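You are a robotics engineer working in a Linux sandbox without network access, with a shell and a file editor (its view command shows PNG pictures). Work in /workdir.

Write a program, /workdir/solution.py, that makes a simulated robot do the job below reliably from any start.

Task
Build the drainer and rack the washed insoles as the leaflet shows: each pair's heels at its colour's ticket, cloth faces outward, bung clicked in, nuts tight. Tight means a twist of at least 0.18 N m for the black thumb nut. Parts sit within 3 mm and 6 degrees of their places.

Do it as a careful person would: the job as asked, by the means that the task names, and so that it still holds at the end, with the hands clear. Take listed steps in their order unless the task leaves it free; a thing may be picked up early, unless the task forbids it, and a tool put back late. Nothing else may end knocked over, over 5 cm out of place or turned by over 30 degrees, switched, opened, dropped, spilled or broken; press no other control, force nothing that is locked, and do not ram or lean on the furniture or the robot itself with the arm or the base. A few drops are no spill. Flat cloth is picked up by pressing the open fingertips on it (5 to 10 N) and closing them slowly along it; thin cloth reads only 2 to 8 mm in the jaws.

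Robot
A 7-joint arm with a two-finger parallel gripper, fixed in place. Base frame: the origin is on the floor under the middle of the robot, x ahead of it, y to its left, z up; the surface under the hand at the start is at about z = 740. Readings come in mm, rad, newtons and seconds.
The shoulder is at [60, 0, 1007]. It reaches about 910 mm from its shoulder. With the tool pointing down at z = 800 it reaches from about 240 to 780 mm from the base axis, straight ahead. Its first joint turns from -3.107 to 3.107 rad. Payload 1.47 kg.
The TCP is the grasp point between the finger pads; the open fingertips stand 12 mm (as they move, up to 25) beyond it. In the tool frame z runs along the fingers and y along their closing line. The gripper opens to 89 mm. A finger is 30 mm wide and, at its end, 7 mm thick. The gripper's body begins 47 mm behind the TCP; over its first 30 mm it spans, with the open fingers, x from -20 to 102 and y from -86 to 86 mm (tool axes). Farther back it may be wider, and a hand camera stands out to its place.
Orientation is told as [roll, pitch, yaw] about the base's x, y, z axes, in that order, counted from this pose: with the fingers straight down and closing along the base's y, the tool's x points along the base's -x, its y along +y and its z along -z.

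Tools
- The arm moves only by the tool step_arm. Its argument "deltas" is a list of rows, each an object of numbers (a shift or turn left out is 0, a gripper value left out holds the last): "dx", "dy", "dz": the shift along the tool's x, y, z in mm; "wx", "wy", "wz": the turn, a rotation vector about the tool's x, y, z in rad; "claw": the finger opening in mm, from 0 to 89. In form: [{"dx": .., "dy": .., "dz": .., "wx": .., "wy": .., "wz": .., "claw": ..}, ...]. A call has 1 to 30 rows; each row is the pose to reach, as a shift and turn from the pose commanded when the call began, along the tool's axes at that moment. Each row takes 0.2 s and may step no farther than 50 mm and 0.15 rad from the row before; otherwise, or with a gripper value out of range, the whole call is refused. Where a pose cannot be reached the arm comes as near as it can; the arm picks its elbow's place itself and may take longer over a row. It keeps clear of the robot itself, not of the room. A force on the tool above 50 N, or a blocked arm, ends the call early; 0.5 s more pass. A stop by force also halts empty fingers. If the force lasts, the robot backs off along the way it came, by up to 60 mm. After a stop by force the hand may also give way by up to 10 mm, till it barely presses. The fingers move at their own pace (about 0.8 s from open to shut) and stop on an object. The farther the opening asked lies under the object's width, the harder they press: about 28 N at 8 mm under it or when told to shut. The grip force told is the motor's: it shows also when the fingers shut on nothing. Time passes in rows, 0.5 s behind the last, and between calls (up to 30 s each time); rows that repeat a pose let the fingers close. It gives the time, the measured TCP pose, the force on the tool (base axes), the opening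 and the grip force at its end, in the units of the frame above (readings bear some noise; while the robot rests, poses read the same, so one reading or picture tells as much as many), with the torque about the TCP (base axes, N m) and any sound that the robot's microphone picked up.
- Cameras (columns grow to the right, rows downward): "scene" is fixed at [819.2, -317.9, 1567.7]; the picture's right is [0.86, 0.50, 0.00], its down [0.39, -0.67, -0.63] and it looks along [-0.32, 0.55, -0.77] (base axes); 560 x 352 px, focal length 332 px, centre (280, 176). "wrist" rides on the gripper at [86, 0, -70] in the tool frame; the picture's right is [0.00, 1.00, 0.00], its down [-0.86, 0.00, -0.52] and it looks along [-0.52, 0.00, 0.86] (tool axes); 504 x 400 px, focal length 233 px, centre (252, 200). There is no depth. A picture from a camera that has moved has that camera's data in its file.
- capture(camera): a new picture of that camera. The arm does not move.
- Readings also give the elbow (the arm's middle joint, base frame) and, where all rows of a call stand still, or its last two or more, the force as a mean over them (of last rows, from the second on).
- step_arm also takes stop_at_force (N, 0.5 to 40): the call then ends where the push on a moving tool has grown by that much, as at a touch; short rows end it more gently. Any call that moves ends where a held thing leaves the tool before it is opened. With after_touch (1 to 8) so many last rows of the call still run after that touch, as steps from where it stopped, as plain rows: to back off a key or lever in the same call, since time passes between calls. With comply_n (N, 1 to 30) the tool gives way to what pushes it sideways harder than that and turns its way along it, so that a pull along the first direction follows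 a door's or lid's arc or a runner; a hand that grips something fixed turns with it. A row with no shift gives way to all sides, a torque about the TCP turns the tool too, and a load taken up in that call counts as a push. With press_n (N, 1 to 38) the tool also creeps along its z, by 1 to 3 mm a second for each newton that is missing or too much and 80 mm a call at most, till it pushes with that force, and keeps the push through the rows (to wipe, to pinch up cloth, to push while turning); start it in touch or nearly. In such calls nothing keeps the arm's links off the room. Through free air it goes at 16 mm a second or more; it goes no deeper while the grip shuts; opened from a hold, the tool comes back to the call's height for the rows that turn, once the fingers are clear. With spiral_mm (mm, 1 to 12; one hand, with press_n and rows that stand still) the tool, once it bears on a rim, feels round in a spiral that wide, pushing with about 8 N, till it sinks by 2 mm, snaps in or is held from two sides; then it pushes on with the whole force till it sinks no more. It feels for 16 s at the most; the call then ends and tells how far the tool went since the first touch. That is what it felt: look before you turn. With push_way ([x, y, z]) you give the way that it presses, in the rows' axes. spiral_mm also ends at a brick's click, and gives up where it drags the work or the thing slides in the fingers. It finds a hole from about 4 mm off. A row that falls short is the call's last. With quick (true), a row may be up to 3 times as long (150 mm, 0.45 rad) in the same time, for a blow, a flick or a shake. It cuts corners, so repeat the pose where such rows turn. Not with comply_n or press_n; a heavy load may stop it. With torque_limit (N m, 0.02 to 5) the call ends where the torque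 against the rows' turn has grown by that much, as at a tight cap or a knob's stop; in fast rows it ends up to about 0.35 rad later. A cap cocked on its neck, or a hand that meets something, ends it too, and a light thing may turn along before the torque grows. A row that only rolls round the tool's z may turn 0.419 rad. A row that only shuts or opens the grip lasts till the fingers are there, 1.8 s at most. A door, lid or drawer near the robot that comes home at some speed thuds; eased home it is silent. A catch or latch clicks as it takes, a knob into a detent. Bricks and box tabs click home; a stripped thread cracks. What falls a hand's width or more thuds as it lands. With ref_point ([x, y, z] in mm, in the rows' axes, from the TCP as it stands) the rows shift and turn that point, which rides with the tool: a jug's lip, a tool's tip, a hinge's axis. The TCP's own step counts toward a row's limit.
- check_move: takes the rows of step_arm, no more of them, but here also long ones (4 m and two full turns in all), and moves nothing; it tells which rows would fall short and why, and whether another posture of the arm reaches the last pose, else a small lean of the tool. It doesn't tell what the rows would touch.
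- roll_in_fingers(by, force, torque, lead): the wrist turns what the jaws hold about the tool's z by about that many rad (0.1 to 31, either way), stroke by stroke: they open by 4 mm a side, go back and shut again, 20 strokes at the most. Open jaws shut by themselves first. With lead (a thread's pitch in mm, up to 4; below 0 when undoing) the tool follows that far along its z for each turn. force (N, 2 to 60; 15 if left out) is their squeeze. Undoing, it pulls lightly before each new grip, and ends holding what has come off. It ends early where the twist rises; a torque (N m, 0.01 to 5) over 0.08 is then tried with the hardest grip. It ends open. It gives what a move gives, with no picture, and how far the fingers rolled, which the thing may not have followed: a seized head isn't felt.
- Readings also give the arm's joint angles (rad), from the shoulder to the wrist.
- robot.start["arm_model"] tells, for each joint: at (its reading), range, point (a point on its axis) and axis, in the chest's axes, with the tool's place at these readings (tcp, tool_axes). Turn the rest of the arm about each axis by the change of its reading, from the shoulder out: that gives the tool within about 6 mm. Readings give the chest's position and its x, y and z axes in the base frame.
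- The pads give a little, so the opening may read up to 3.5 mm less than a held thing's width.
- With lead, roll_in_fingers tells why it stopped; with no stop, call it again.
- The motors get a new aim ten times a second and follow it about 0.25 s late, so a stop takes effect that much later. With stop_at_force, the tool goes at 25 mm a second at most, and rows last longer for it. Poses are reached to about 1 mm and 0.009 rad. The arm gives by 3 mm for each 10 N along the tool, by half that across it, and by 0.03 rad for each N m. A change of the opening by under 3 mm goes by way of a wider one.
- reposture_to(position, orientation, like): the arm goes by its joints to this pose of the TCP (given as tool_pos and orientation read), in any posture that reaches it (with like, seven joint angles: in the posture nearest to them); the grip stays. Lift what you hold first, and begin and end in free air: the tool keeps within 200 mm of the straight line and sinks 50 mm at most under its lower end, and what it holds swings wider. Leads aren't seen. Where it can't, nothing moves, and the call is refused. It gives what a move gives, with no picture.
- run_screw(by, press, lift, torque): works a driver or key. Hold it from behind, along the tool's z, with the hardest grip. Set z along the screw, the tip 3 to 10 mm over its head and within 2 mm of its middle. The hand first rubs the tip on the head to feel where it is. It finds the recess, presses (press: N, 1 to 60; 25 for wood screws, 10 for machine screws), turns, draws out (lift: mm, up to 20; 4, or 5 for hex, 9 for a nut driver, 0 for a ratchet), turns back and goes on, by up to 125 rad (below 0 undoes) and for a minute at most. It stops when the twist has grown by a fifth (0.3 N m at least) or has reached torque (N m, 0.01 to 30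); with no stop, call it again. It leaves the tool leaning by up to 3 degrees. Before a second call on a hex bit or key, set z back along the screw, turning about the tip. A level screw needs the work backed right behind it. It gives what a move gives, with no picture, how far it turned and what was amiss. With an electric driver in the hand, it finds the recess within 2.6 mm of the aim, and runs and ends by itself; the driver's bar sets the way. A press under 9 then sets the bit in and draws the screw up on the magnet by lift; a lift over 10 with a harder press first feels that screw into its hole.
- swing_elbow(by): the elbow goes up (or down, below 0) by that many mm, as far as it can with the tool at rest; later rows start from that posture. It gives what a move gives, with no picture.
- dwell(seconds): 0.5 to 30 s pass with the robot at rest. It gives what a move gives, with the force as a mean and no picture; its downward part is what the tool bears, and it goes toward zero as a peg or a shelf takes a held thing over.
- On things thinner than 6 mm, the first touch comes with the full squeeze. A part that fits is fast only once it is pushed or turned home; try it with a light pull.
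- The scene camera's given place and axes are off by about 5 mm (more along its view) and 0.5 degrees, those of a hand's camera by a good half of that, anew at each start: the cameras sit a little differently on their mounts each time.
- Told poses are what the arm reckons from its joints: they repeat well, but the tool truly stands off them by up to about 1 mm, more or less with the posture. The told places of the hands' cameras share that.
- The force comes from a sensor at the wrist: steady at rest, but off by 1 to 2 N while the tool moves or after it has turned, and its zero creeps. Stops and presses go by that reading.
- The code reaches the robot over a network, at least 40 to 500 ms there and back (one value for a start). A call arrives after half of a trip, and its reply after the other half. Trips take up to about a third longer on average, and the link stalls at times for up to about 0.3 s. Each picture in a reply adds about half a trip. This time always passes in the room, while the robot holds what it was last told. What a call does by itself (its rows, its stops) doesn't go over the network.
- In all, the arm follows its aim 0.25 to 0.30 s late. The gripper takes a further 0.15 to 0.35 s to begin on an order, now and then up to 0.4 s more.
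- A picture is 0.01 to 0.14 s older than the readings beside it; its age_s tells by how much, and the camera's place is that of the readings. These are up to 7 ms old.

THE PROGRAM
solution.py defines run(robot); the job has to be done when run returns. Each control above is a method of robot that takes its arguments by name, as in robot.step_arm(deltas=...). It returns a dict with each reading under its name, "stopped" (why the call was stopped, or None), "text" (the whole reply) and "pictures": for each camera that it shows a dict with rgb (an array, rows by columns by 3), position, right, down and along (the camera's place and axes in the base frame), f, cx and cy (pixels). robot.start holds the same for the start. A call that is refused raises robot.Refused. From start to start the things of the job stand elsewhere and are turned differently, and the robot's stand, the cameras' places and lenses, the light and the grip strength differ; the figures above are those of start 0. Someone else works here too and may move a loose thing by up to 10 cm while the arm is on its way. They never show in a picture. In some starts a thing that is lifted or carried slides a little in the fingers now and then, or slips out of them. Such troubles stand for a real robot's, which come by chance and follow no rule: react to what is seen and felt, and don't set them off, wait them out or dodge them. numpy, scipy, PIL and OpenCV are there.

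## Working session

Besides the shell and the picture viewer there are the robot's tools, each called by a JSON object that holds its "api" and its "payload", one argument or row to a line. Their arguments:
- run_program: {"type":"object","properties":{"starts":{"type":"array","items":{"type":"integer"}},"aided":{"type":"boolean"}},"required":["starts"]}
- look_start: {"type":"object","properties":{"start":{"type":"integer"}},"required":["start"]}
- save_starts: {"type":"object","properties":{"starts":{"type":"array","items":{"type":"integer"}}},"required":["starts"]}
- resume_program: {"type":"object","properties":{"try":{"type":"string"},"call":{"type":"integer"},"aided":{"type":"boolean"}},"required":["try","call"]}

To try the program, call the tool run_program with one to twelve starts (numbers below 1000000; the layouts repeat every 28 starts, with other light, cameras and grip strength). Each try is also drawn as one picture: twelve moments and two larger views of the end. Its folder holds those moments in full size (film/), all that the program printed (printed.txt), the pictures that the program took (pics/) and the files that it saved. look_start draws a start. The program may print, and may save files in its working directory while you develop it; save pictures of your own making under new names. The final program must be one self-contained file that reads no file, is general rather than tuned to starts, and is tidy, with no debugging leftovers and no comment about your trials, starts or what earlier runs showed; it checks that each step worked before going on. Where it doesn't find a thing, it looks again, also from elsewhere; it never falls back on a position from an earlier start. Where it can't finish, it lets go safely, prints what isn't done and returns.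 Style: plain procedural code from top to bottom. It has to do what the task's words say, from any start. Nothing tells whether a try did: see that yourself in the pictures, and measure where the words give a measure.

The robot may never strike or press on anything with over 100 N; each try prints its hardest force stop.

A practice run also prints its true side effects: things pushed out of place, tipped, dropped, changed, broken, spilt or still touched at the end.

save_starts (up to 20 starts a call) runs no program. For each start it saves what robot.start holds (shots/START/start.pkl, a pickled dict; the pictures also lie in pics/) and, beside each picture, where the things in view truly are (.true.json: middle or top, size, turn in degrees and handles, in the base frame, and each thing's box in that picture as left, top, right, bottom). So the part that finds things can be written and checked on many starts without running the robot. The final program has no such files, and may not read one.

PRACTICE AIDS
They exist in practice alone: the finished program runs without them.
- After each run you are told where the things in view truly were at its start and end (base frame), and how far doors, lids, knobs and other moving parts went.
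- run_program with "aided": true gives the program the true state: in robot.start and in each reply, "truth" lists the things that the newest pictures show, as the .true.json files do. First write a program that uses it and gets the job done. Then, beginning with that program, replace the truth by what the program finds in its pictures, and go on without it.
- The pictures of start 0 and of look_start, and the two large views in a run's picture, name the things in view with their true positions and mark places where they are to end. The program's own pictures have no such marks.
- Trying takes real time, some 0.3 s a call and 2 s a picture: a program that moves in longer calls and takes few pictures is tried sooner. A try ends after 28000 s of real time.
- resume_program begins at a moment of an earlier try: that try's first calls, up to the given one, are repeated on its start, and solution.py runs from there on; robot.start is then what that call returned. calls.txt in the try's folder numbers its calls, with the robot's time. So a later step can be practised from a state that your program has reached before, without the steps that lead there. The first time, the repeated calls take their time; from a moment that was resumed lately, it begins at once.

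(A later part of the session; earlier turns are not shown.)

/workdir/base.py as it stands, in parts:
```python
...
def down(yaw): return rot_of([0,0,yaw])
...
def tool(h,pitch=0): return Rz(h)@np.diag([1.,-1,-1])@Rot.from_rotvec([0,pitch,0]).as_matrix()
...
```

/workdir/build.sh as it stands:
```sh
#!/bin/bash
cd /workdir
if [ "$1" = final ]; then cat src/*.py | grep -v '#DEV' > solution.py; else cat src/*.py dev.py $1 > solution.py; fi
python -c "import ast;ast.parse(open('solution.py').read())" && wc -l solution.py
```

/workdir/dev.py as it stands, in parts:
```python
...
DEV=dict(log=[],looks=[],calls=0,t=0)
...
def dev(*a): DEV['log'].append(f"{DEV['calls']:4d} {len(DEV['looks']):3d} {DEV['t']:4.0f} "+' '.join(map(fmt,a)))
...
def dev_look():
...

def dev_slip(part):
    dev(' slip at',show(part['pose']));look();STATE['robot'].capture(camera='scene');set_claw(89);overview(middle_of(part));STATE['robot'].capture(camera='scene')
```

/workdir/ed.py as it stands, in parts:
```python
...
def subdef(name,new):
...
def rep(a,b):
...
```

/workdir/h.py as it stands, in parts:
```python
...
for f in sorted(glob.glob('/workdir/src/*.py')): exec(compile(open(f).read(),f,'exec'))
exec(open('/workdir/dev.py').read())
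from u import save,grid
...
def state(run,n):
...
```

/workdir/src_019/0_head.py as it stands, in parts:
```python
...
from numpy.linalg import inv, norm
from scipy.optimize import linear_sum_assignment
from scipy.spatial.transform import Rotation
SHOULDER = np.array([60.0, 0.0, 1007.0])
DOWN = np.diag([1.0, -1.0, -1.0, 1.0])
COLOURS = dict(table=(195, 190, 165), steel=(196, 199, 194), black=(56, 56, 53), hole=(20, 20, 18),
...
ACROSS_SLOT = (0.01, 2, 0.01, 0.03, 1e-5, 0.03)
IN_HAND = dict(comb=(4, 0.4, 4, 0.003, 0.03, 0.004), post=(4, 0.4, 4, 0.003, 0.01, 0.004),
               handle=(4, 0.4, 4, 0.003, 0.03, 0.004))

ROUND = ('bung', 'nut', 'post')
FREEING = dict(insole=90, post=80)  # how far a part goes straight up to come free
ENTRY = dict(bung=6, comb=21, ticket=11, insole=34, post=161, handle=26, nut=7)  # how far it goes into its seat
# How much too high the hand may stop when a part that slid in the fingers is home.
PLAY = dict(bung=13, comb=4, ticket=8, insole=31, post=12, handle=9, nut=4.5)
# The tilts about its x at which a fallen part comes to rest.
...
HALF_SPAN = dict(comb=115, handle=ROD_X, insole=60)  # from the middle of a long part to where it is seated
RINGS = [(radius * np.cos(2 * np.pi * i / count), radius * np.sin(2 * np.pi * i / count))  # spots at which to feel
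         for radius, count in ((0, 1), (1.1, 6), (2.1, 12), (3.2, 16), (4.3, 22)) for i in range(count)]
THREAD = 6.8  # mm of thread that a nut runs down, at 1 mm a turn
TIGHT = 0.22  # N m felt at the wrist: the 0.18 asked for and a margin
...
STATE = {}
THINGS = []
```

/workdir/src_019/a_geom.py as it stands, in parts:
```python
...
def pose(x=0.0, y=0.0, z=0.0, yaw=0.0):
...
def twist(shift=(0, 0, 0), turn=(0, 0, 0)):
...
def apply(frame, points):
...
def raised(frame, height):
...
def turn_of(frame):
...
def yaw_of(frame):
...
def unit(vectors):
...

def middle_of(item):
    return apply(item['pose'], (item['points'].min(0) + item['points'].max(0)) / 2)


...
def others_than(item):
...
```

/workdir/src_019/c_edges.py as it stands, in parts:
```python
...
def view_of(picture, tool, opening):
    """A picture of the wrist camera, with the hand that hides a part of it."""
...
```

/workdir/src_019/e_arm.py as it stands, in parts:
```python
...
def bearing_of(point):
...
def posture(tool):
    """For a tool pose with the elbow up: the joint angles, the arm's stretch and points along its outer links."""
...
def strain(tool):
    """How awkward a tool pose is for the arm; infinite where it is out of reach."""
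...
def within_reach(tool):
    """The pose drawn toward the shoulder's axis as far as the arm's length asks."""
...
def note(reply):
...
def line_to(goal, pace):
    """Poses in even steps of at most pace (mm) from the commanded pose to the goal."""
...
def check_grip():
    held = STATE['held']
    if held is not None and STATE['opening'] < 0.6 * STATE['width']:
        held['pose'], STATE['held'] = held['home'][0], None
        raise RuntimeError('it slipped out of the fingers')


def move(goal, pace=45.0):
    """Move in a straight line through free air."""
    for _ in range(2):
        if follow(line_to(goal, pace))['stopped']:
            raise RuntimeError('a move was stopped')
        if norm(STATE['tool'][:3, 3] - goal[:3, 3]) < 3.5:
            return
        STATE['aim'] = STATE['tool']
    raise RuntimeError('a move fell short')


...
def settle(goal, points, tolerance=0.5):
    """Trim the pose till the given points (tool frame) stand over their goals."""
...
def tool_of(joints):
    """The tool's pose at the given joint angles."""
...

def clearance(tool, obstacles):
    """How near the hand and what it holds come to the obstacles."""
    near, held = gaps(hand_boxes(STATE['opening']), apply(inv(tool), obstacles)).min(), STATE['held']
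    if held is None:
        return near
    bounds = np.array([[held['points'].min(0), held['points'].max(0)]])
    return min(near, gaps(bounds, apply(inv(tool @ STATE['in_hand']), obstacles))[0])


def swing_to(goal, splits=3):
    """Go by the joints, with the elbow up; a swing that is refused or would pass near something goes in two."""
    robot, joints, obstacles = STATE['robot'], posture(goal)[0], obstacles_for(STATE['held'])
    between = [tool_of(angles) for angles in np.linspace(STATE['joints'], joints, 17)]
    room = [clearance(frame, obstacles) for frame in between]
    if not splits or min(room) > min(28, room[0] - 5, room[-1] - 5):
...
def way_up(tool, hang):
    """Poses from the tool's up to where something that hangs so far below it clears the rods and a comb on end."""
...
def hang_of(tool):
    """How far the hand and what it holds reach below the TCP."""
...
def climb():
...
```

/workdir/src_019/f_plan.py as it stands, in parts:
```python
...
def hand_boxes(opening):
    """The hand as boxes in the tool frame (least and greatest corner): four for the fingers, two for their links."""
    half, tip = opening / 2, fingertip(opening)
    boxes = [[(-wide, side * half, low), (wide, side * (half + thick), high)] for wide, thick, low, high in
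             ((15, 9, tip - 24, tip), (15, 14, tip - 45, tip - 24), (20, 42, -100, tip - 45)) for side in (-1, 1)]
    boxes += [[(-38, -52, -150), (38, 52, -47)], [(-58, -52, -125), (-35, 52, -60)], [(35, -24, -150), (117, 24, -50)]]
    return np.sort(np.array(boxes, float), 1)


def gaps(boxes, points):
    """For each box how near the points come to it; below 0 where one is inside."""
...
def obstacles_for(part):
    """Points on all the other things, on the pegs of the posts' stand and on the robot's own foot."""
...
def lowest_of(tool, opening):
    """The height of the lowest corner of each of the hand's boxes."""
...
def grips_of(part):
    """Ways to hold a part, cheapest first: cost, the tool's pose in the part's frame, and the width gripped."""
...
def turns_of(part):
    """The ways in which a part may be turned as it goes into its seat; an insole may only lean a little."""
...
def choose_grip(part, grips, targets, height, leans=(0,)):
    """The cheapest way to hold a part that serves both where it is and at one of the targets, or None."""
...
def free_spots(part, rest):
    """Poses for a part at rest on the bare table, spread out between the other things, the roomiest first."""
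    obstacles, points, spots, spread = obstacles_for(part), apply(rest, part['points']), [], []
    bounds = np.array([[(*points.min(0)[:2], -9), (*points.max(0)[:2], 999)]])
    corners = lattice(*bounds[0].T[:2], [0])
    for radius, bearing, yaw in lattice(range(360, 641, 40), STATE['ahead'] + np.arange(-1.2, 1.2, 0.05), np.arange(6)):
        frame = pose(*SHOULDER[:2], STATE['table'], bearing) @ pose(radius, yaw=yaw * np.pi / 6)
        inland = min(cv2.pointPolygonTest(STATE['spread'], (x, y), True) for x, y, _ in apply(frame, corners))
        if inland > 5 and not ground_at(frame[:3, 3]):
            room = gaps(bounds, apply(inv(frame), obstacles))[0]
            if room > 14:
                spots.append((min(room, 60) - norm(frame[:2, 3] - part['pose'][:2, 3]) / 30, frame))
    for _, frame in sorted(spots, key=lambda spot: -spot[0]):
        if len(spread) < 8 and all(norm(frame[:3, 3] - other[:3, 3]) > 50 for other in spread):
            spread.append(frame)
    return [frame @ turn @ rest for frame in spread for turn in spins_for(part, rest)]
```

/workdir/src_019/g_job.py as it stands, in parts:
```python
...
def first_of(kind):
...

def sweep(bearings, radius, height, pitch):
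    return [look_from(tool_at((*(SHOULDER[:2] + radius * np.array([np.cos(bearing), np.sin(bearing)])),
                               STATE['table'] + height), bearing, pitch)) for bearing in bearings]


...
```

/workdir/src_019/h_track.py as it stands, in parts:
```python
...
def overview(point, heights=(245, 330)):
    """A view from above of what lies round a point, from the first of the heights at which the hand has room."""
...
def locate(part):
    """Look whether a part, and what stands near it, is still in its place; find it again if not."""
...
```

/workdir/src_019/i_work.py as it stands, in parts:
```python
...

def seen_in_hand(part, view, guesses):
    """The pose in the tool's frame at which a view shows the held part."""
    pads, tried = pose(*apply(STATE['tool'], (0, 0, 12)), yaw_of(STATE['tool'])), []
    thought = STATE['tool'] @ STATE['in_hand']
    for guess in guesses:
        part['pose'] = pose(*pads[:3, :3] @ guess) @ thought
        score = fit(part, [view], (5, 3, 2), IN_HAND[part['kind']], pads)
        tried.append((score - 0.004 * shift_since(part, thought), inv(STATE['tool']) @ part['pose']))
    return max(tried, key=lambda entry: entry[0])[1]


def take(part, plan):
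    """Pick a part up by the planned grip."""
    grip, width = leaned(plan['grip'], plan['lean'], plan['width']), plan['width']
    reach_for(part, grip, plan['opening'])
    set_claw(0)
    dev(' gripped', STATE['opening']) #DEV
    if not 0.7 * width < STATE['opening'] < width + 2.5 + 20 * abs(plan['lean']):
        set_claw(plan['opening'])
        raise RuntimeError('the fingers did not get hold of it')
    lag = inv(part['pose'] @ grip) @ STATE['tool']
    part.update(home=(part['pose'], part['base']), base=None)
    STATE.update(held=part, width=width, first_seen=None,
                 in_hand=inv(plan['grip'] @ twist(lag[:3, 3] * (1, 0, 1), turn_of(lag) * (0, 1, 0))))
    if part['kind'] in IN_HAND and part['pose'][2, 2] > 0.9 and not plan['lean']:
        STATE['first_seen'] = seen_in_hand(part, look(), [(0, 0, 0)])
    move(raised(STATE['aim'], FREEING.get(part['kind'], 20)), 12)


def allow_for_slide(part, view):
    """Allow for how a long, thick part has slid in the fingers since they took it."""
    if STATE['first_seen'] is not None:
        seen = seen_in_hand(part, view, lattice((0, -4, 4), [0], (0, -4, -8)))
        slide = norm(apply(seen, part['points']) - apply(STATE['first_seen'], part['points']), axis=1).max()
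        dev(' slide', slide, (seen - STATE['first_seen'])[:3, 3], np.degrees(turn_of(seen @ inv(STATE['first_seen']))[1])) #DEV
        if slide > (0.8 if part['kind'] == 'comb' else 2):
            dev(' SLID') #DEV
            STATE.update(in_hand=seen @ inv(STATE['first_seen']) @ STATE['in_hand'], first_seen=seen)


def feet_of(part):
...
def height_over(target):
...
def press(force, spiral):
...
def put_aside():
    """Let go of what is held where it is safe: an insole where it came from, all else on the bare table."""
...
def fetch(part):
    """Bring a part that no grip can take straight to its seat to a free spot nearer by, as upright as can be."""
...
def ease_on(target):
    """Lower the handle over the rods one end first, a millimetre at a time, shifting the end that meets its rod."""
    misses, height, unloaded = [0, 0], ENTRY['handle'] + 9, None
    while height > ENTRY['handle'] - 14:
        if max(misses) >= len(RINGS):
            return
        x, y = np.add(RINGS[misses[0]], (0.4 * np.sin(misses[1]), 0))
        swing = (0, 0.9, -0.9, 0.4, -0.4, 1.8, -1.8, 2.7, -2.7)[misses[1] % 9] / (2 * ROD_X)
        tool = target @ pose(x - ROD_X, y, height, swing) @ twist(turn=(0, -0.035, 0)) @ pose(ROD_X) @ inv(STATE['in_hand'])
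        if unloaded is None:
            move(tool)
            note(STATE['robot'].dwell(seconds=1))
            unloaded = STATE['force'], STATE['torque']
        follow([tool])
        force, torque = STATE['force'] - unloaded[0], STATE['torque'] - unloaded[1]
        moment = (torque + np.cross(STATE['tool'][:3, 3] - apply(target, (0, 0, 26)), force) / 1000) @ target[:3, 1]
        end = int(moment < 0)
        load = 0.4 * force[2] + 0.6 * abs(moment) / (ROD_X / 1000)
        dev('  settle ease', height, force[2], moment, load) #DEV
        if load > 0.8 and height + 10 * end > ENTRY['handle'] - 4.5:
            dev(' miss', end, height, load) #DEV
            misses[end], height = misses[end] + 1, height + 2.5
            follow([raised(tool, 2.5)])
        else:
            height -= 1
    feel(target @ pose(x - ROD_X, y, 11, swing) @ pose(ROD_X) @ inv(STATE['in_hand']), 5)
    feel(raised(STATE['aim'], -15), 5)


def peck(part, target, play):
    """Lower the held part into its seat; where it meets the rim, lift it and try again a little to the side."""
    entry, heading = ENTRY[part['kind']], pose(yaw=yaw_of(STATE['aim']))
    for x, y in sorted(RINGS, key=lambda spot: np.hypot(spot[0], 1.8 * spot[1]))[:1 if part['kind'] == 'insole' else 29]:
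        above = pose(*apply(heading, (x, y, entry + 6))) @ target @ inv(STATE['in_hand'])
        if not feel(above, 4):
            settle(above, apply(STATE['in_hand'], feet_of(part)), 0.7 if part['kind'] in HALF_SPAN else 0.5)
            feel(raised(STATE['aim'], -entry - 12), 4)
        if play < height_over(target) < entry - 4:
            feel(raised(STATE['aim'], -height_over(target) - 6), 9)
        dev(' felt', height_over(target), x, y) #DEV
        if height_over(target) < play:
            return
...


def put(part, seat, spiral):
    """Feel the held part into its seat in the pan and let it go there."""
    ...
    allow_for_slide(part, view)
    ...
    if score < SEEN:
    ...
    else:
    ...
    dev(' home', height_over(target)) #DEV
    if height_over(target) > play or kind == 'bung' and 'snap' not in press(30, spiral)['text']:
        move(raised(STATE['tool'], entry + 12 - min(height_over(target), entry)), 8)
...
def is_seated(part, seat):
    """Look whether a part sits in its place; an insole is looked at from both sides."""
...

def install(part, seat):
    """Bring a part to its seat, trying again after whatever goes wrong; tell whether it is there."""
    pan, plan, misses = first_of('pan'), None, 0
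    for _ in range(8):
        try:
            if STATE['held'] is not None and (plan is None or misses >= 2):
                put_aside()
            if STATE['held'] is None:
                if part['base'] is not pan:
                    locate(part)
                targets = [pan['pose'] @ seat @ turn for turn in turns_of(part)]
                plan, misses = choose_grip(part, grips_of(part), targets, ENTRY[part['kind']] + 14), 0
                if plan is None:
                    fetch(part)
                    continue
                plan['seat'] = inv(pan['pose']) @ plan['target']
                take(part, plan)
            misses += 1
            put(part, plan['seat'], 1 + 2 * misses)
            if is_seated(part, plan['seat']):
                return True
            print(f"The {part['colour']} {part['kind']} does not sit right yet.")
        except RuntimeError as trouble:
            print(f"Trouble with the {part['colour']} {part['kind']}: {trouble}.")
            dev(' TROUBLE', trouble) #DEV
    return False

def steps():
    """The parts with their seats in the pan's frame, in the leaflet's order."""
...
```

```bash
cd /workdir && cat > e2.py <<'E'
from ed import *
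subdef('seen_in_hand',''); subdef('allow_for_slide','')
rep("""IN_HAND = dict(comb=(4, 0.4, 4, 0.003, 0.03, 0.004), post=(4, 0.4, 4, 0.003, 0.01, 0.004),
               handle=(4, 0.4, 4, 0.003, 0.03, 0.004))
""","""FREELY = (10, 10, 10, 0.3, 0.3, 0.3)
""")
rep("""    STATE.update(held=part, width=width, first_seen=None,
""","""    STATE.update(held=part, width=width,
""")
rep("""    if part['kind'] in IN_HAND and part['pose'][2, 2] > 0.9 and not plan['lean']:
        STATE['first_seen'] = seen_in_hand(part, look(), [(0, 0, 0)])
""","")
rep("    allow_for_slide(part, view)\n","")
rep("""RINGS = [(radius * np.cos(2 * np.pi * i / count), radius * np.sin(2 * np.pi * i / count))  # spots at which to feel
         for radius, count in ((0, 1), (1.1, 6), (2.1, 12), (3.2, 16), (4.3, 22)) for i in range(count)]
""","""# Shifts at which to feel for a seat: mostly along the pads, since a part can slide only that way.
SHIFTS = sorted(itertools.product(np.arange(-5.6, 6), (0, 0.9, -0.9)), key=lambda xy: np.hypot(xy[0] - 0.5, 3 * xy[1]))
""")
rep("handle=9, nut=4.5","handle=6, nut=4.5")
rep("if max(misses) >= len(RINGS):","if max(misses) >= 20:")
rep("np.add(RINGS[misses[0]],","np.add(SHIFTS[misses[0]],")
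subdef('peck','''
def peck(part, target):
    """Lower the held part into its seat; where it meets the rim, lift it and try again a little to the side."""
    kind, heading = part['kind'], pose(yaw=yaw_of(STATE['aim']))
    entry, over = ENTRY[kind], ENTRY[kind] + 9
    for x, y in SHIFTS[:1 if kind == 'insole' else 24]:
        above = pose(*apply(heading, (x, y, over))) @ target @ inv(STATE['in_hand'])
        if not feel(above, 4):
            settle(above, apply(STATE['in_hand'], feet_of(part)), 0.7 if kind in HALF_SPAN else 0.5)
            if not feel(raised(STATE['aim'], entry - 6 - over), 2.5, 1.0):
                feel(raised(STATE['aim'], -entry), 4)
        if PLAY[kind] < height_over(target) < entry - 4 and kind != 'post':
            feel(raised(STATE['aim'], -height_over(target) - 6), 9)
        dev(' felt', height_over(target), x, y) #DEV
        if height_over(target) < max(PLAY[kind], entry - 25):
            return
        over = max(height_over(target), entry) + 4
        move(raised(STATE['aim'], over - height_over(target)), 8)
''')
rep("peck(part, target, play)","peck(part, target)")
subdef('feel','''
def feel(goal, force, pace=4.0):
    """Move toward the goal till the push grows by the force; tell whether it did."""
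    return bool(follow(line(STATE['aim'], goal, pace), stop_at_force=force)['stopped'])
''')
subdef('line_to','''
def line(start, goal, pace):
    """Poses in even steps of at most pace (mm) from the start to the goal."""
    whole = inv(start) @ goal
    count = int(max(norm(whole[:3, 3]) / pace, norm(turn_of(whole)) / 0.14)) + 1
    return [start @ twist(whole[:3, 3] * part, turn_of(whole) * part) for part in np.arange(1, count + 1) / count]
''')
rep("follow(line_to(goal, pace))","follow(line(STATE['aim'], goal, pace))")
subdef('clearance','''
def clearance(tool, obstacles):
    """How near the hand, the forearm and what is held come to the obstacles and the table."""
    held, links = STATE['held'], posture(tool)[2]
    high = obstacles[obstacles[:, 2] > links[:, 2].min() - 80]
    room = [gaps(hand_boxes(STATE['opening']), apply(inv(tool), obstacles)).min(),
            lowest_of(tool, STATE['opening']).min() - STATE['table'],
            norm(links[:, None] - high, axis=2).min(initial=999) - 45]
    if held is not None:
        frame = tool @ STATE['in_hand']
        room += [gaps(bounds_of(held)[None], apply(inv(frame), obstacles))[0],
                 apply(frame, held['points'])[:, 2].min() - STATE['table'] - 15]
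    return min(room)
''')
rep('''def middle_of(item):
    return apply(item['pose'], (item['points'].min(0) + item['points'].max(0)) / 2)
''','''def bounds_of(item):
    return np.array([item['points'].min(0), item['points'].max(0)])


def middle_of(item):
    return apply(item['pose'], bounds_of(item).mean(0))
''')
subdef('travel','''
def lowest_clear(tool, obstacles):
    """The least height to which the loaded tool can sink from above everything and still have room."""
    top = way_up(raised(tool, STATE['table'] - tool[2, 3]), hang_of(tool))[-1][2, 3]
    while clearance(within_reach(raised(tool, top - 8 - tool[2, 3])), obstacles) > 24:
        top -= 8
    return top


def carry(goal):
    """Bring the held part to the goal, no higher than what stands in the way asks."""
    start, joints, obstacles = STATE['aim'], posture(goal)[0], obstacles_for(STATE['held'])
    count = int(max(norm((goal - start)[:2, 3]) / 25, abs(joints - STATE['joints']).max() / 0.12)) + 2
    way = [start] + [tool_of(angles) for angles in np.linspace(STATE['joints'], joints, count)[1:-1]] + [goal]
    heights = maximum_filter1d([lowest_clear(frame, obstacles) for frame in way], 3)
    heights[[0, -1]] = np.maximum(heights[[0, -1]], (start[2, 3], goal[2, 3]))
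    heights = np.minimum(np.maximum.accumulate(heights), np.maximum.accumulate(heights[::-1])[::-1])
    way = [start] + [within_reach(raised(frame, z - frame[2, 3])) for frame, z in zip(way, heights)] + [goal]
    path = [frame for here, there in zip(way, way[1:]) for frame in line(here, there, 30)]
    dev('  carry', len(path), np.int32(heights - STATE['table'])[::3]); path = dev_carry(path) #DEV
    if follow(path)['stopped']:
        raise RuntimeError('the way was stopped')
    dev('  settle carried', STATE['joints'] - joints) #DEV
    return norm((STATE['tool'] - goal)[:3, 3]) < 4 and abs(STATE['joints'] - joints).max() < 0.8


def travel(goal):
    """Go to the goal; the empty hand goes up, over everything and down."""
    if STATE['held'] is not None and carry(goal):
        return
    climb()
    path = way_up(goal, hang_of(goal))[::-1]
    swing_to(path[0])
    if path[1:] and follow(path[1:])['stopped']:
        raise RuntimeError('the way down was stopped')
''')
rep("from scipy.optimize","from scipy.ndimage import maximum_filter1d\nfrom scipy.optimize")
rep("held['pose'], STATE['held'] = held['home'][0], None","held['pose'], STATE['held'] = STATE['tool'] @ STATE['in_hand'], None")
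rep("""    boxes += [[(-38, -52, -150), (38, 52, -47)], [(-58, -52, -125), (-35, 52, -60)], [(35, -24, -150), (117, 24, -50)]]
""","""    boxes += [[(-38, -52, -150), (38, 52, -47)], [(-58, -52, -125), (-35, 52, -72)],
              [(35, -24, -150), (99, 24, -58)], [(35, -24, -150), (114, 24, -76)]]
""")
rep("""def sweep(bearings, radius, height, pitch):
""","""def sweep(bearings, radius, height, pitch):
    bearings = bearings - max(bearings.max() - MAST, 0)
""")
rep("DOWN = np.diag","MAST = 1.75  # the bearing beyond which the folded arm would meet the robot's own mast\nDOWN = np.diag")
subdef('install','''
def install(part, seat):
    """Bring a part to its seat, trying again after whatever goes wrong; tell whether it is there."""
    pan = first_of('pan')
    for _ in range(10):
        try:
            if STATE['held'] is not None:
                put_aside()
            if part['base'] is not pan:
                locate(part)
            targets = [pan['pose'] @ seat @ turn for turn in turns_of(part)]
            plan = choose_grip(part, grips_of(part), targets, ENTRY[part['kind']] + 14)
            if plan is None:
                fetch(part)
                continue
            place = inv(pan['pose']) @ plan['target']
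            take(part, plan)
            put(part, place)
            if is_seated(part, place):
                return True
            print(f"The {part['colour']} {part['kind']} does not sit right yet.")
        except RuntimeError as trouble:
            print(f"Trouble with the {part['colour']} {part['kind']}: {trouble}.")
            dev(' TROUBLE', trouble) #DEV
    return False
''')
rep("def put(part, seat, spiral):","def put(part, seat):")
rep("press(30, spiral)","press(30, 4)")
E
python e2.py && cat >> dev.py <<'E'

def dev_carry(path): return path
E
python - <<'E'
import re
s=open('/workdir/dev.py').read()
s=s[:s.index('def dev_slip')]+'def dev_carry(path): return path\n'
open('/workdir/dev.py','w').write(s)
E
grep -n "capture" src/*.py; cat > x4.py <<'E'

# data collection: drop parts on the way
class Dropped(Exception): pass
def look():
    note(STATE['robot'].dwell(seconds=0.5));check_grip()
    r=STATE['robot'].capture(camera='wrist');picture=r['pictures']['wrist']
    if STATE['held'] is not None: STATE['held']['pose']=STATE['tool']@STATE['in_hand']
    dev_look();DEV['looks'][-1]['truth']=DEV['truth']=r.get('truth')
    return view_of(picture,STATE['tool'],STATE['opening'])
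def dev_carry(path):
    if not DEV.get('drop'): return path
    part=STATE['held'];k=int(DEV['rng'].integers(1,len(path)))
    follow(path[:k]);part['pose']=STATE['tool']@STATE['in_hand'];STATE['held']=None
    follow(path[k:k+4],claw=STATE['width']+12)
    c=middle_of(part);dev('DROP',[i for i,t in enumerate(THINGS) if t is part][0],part['colour'],part['kind'],k,len(path),c)
    T=[]
    for s in ((0,0,0),(0,-130,0),(0,130,0)):
        overview(apply(pose(*c,bearing_of(c)),s));tr=DEV['truth'];tr=tr if isinstance(tr,list) else sum(tr.values(),[])
        T+=[t for t in tr if part['kind'] in t['name'] and (part['colour'] in t['name'] or part['kind'] not in('ticket','insole')) and not(part['kind']=='handle' and 'post' in t['name'])
            and all(norm(middle_of(o)-t['centre'])>9 for o in others_than(part) if o['kind']==part['kind'])]
    if T:
        t=min(T,key=lambda t:norm((c-t['centre'])[:2]));dev(' TRUE',t);c=np.array(t['centre'])
    for side in apply(pose(*c,bearing_of(c)),[(0,-90,0),(0,90,0),(-70,0,0)]): overview(side,(200,245,330) if part['kind'] in('insole','post','handle','comb') else (100,150,245,330))
    if T: part['pose']=pose(*(c-middle_of(part)))@part['pose']
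    raise Dropped()
_install=install
def install(part,seat):
    if 'rng' not in DEV:
        seed=int(abs(STATE['robot'].start['pictures']['wrist']['rgb'].astype(int).sum()));DEV.update(rng=np.random.default_rng(seed),step=-1,mode=seed%4)
    DEV['step']+=1
    todo=[dict(drop=range(0,7),end=7),dict(drop=(3,4,5,6,8,9),end=10),dict(drop=(1,2,3,7,15,16,17,18,19),skip=(0,4,5,6,8,9,10,11,12,13,14),end=20),dict(drop=(13,17,18,19),end=20)][DEV['mode']]
    if DEV['step']>=todo['end']: return False
    if DEV['step'] in todo.get('skip',()): return True
    DEV['drop']=DEV['step'] in todo['drop']
    try: return _install(part,seat)
    except Dropped: return True
def fasten(n): return True
E
./build.sh x4.py; cat > t16.py <<'E'
exec(open('h.py').read())
def follow(p,**k): print(len(p),DEV['log'][-1]);STATE['tool']=p[-1];return dict(stopped=None)
state('019_start19',24)
pan=first_of('pan')
for part,seat in steps():
    t=time.time()
    plan=choose_grip(part,grips_of(part),[pan['pose']@seat@t for t in turns_of(part)],ENTRY[part['kind']]+14)
    t1=time.time()
    a=raised(part['pose']@plan['grip'],FREEING.get(part['kind'],20))
    STATE.update(held=part,in_hand=inv(plan['grip']),aim=a,tool=a,joints=posture(a)[0],opening=plan['width'])
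    print(part['kind'],end=' ');carry(raised(plan['target']@plan['grip'],ENTRY[part['kind']]+30));print('   %.1f %.1f'%(t1-t,time.time()-t1),end=' ')
    part['pose']=plan['target'];STATE['held']=None
E
OMP_NUM_THREADS=1 timeout 500 python t16.py
```

```text
src/e_arm.py:232:    picture = STATE['robot'].capture(camera='wrist')['pictures']['wrist']
1613 solution.py
bung 40    0   0    0   carry 40 [ 77 77 109 141 229 213 81]
   0.4 3.5 comb 26    0   0    0   carry 26 [120 168 240 232 168 106]
   0.1 2.8 comb 26    0   0    0   carry 26 [176 240 240 240 240 240]
   0.1 1.4 ticket 41    0   0    0   carry 41 [117 117 117 117 95 95 95]
   0.1 4.9 ticket 12    0   0    0   carry 12 [109 95 95 95]
   0.1 2.6 ticket 14    0   0    0   carry 14 [85 85 93 93 95]
   0.1 3.3 ticket 8    0   0    0   carry 8 [85 93 95]
   0.1 1.9 insole 16    0   0    0   carry 16 [210 210 282 282]
   0.2 1.4 insole 20    0   0    0   carry 20 [207 207 207 279 279]
   0.2 1.8 insole 16    0   0    0   carry 16 [191 279 279 223]
   0.4 1.4 insole 23    0   0    0   carry 23 [196 204 204 204 276 220]
   0.4 2.7 insole 21    0   0    0   carry 21 [197 205 205 277 221 220]
   0.4 2.4 insole 21    0   0    0   carry 21 [179 179 274 218 218]
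   0.3 2.2 insole 28    0   0    0   carry 28 [178 193 193 257 273 217 209]
   0.7 3.4 insole 25    0   0    0   carry 25 [178 178 273 273 217 209]
   0.6 3.0 post 26    0   0    0   carry 26 [219 219 219 258 258 266 266 330]
   2.4 3.4 post 15    0   0    0   carry 15 [221 221 221 324]
   2.9 2.3 handle 24    0   0    0   carry 24 [ 71 71 223 223 223 223 226]
   0.6 2.5 nut 27    0   0    0   carry 27 [ 71 71 207 223 223 223 223]
   0.2 2.5 nut 21    0   0    0   carry 21 [ 73 105 113 113 209 228]
   1.8 3.2 
```

```bash
cd /workdir && cat > e3.py <<'E'
from ed import *
subdef('lowest_clear','''
def lowest_clear(tool, obstacles):
    """The least height at which the loaded tool has room there."""
    low = STATE['table'] + hang_of(tool)
    height = low + 320
    for step in (160, 80, 40, 20, 10, 5):
        if clearance(within_reach(raised(tool, height - step - tool[2, 3])), obstacles) > 24:
            height -= step
    return height


def inland(point):
    """How far a point lies within the part of the table that the things were found on."""
    return cv2.pointPolygonTest(STATE['spread'], (float(point[0]), float(point[1])), True)
'''.replace("""    low = STATE['table'] + hang_of(tool)
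    height = low + 320
""","""    height = STATE['table'] + hang_of(tool) + 320
"""))
subdef('carry','''
def carry(goal):
    """Bring the held part to the goal, round what is tall and low over the rest; tell whether it got there."""
    start, joints, obstacles, routes = STATE['aim'], posture(goal)[0], obstacles_for(STATE['held']), []
    count = int(max(norm((goal - start)[:2, 3]) / 25, abs(joints - STATE['joints']).max() / 0.12)) + 2
    arc = [start] + [tool_of(angles) for angles in np.linspace(STATE['joints'], joints, count)[1:-1]] + [goal]
    for bulge in (0, 60, -60, 120, -120)[:1 + 2 * (count // 7)]:
        way = [pose(*out * unit((frame[:3, 3] - SHOULDER)[:2])) @ frame
               for frame, out in zip(arc, bulge * np.sin(np.linspace(0, np.pi, count)))]
        if not bulge or all(inland(frame[:3, 3]) > 40 and strain(frame) < 1 for frame in way[2:-2]):
            heights = maximum_filter1d([lowest_clear(frame, obstacles) for frame in way], 3)
            heights = np.minimum(np.maximum.accumulate(heights), np.maximum.accumulate(heights[::-1])[::-1])
            routes.append((heights.mean() + abs(bulge) / 10,
                           [within_reach(raised(frame, z - frame[2, 3])) for frame, z in zip(way, heights)]))
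    way = [start] + min(routes, key=lambda route: route[0])[1] + [goal]
    path = [frame for here, there in zip(way, way[1:]) for frame in line(here, there, 32)]
    dev('  carry', len(path), np.int32([r[0] - STATE['table'] for r in routes]), np.int32([f[2, 3] - STATE['table'] for f in way])[::3]); path = dev_carry(path) #DEV
    if follow(path)['stopped']:
        raise RuntimeError('the way was stopped')
    dev('  settle carried', STATE['joints'] - joints) #DEV
    return norm((STATE['tool'] - goal)[:3, 3]) < 4 and abs(STATE['joints'] - joints).max() < 0.8
''')
rep("""        inland = min(cv2.pointPolygonTest(STATE['spread'], (x, y), True) for x, y, _ in apply(frame, corners))
        if inland > 5 and""","""        if min(map(inland, apply(frame, corners))) > 5 and""")
E
python e3.py; ./build.sh x4.py; OMP_NUM_THREADS=1 timeout 500 python t16.py | cut -c1-170
```

```text
1623 solution.py
bung 39    0   0    0   carry 39 [140 136 121] [ 55 86 111 111 171 141 76]
   0.4 4.1 comb 26    0   0    0   carry 26 [171 151 194 141 225] [ 67 122 232 102 102 102 102]
   0.1 6.1 comb 27    0   0    0   carry 27 [226 237 210 242 175] [ 67 242 242 102 102 102 106]
   0.1 5.6 ticket 41    0   0    0   carry 41 [105 126 163] [ 68 114 114 114 94 94 94 95]
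   0.1 4.7 ticket 12    0   0    0   carry 12 [ 96 112] [68 94 94 94]
   0.1 1.5 ticket 14    0   0    0   carry 14 [ 90 102] [68 84 94 94 94]
   0.1 2.0 ticket 8    0   0    0   carry 8 [90 95] [68 89 94]
   0.1 1.1 insole 17    0   0    0   carry 17 [245 244 251] [187 209 209 284]
   0.3 2.3 insole 19    0   0    0   carry 19 [231 233 238 238 249] [184 201 206 271 281 172]
   0.2 5.2 insole 15    0   0    0   carry 15 [239 244 249] [184 186 281 221]
   0.4 2.2 insole 23    0   0    0   carry 23 [221 228 226 231 237] [181 198 198 198 278 238 218]
   0.4 7.1 insole 22    0   0    0   carry 22 [227 229 231 232 242] [181 199 199 279 254 219]
   0.5 6.7 insole 23    0   0    0   carry 23 [213 221 229 215 237] [179 146 276 216 216 167]
   0.3 5.2 insole 32    0   0    0   carry 32 [214 217 222 207 228] [178 145 195 195 195 215 215 210]
   0.7 7.5 insole 35    0   0    0   carry 35 [203 211 214 194 226] [178 145 145 215 215 210 205]
   0.5 6.7 post 26    0   0    0   carry 26 [250 295 291 310] [219 209 209 244 259 264 264 324]
   2.5 6.5 post 18    0   0    0   carry 18 [242 238 259] [221 211 211 211 330]
   3.3 2.5 handle 27    0   0    0   carry 27 [188 194 197 150 210] [ 47 70 70 155 160 165 220]
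   0.7 7.6 nut 42    0   0    0   carry 42 [185 150 186 139 154] [ 47 70 70 70 145 160 190 225]
   0.3 8.6 nut 20    0   0    0   carry 20 [134 153 159] [ 49 72 112 112 152 227]
   2.1 3.8 
```

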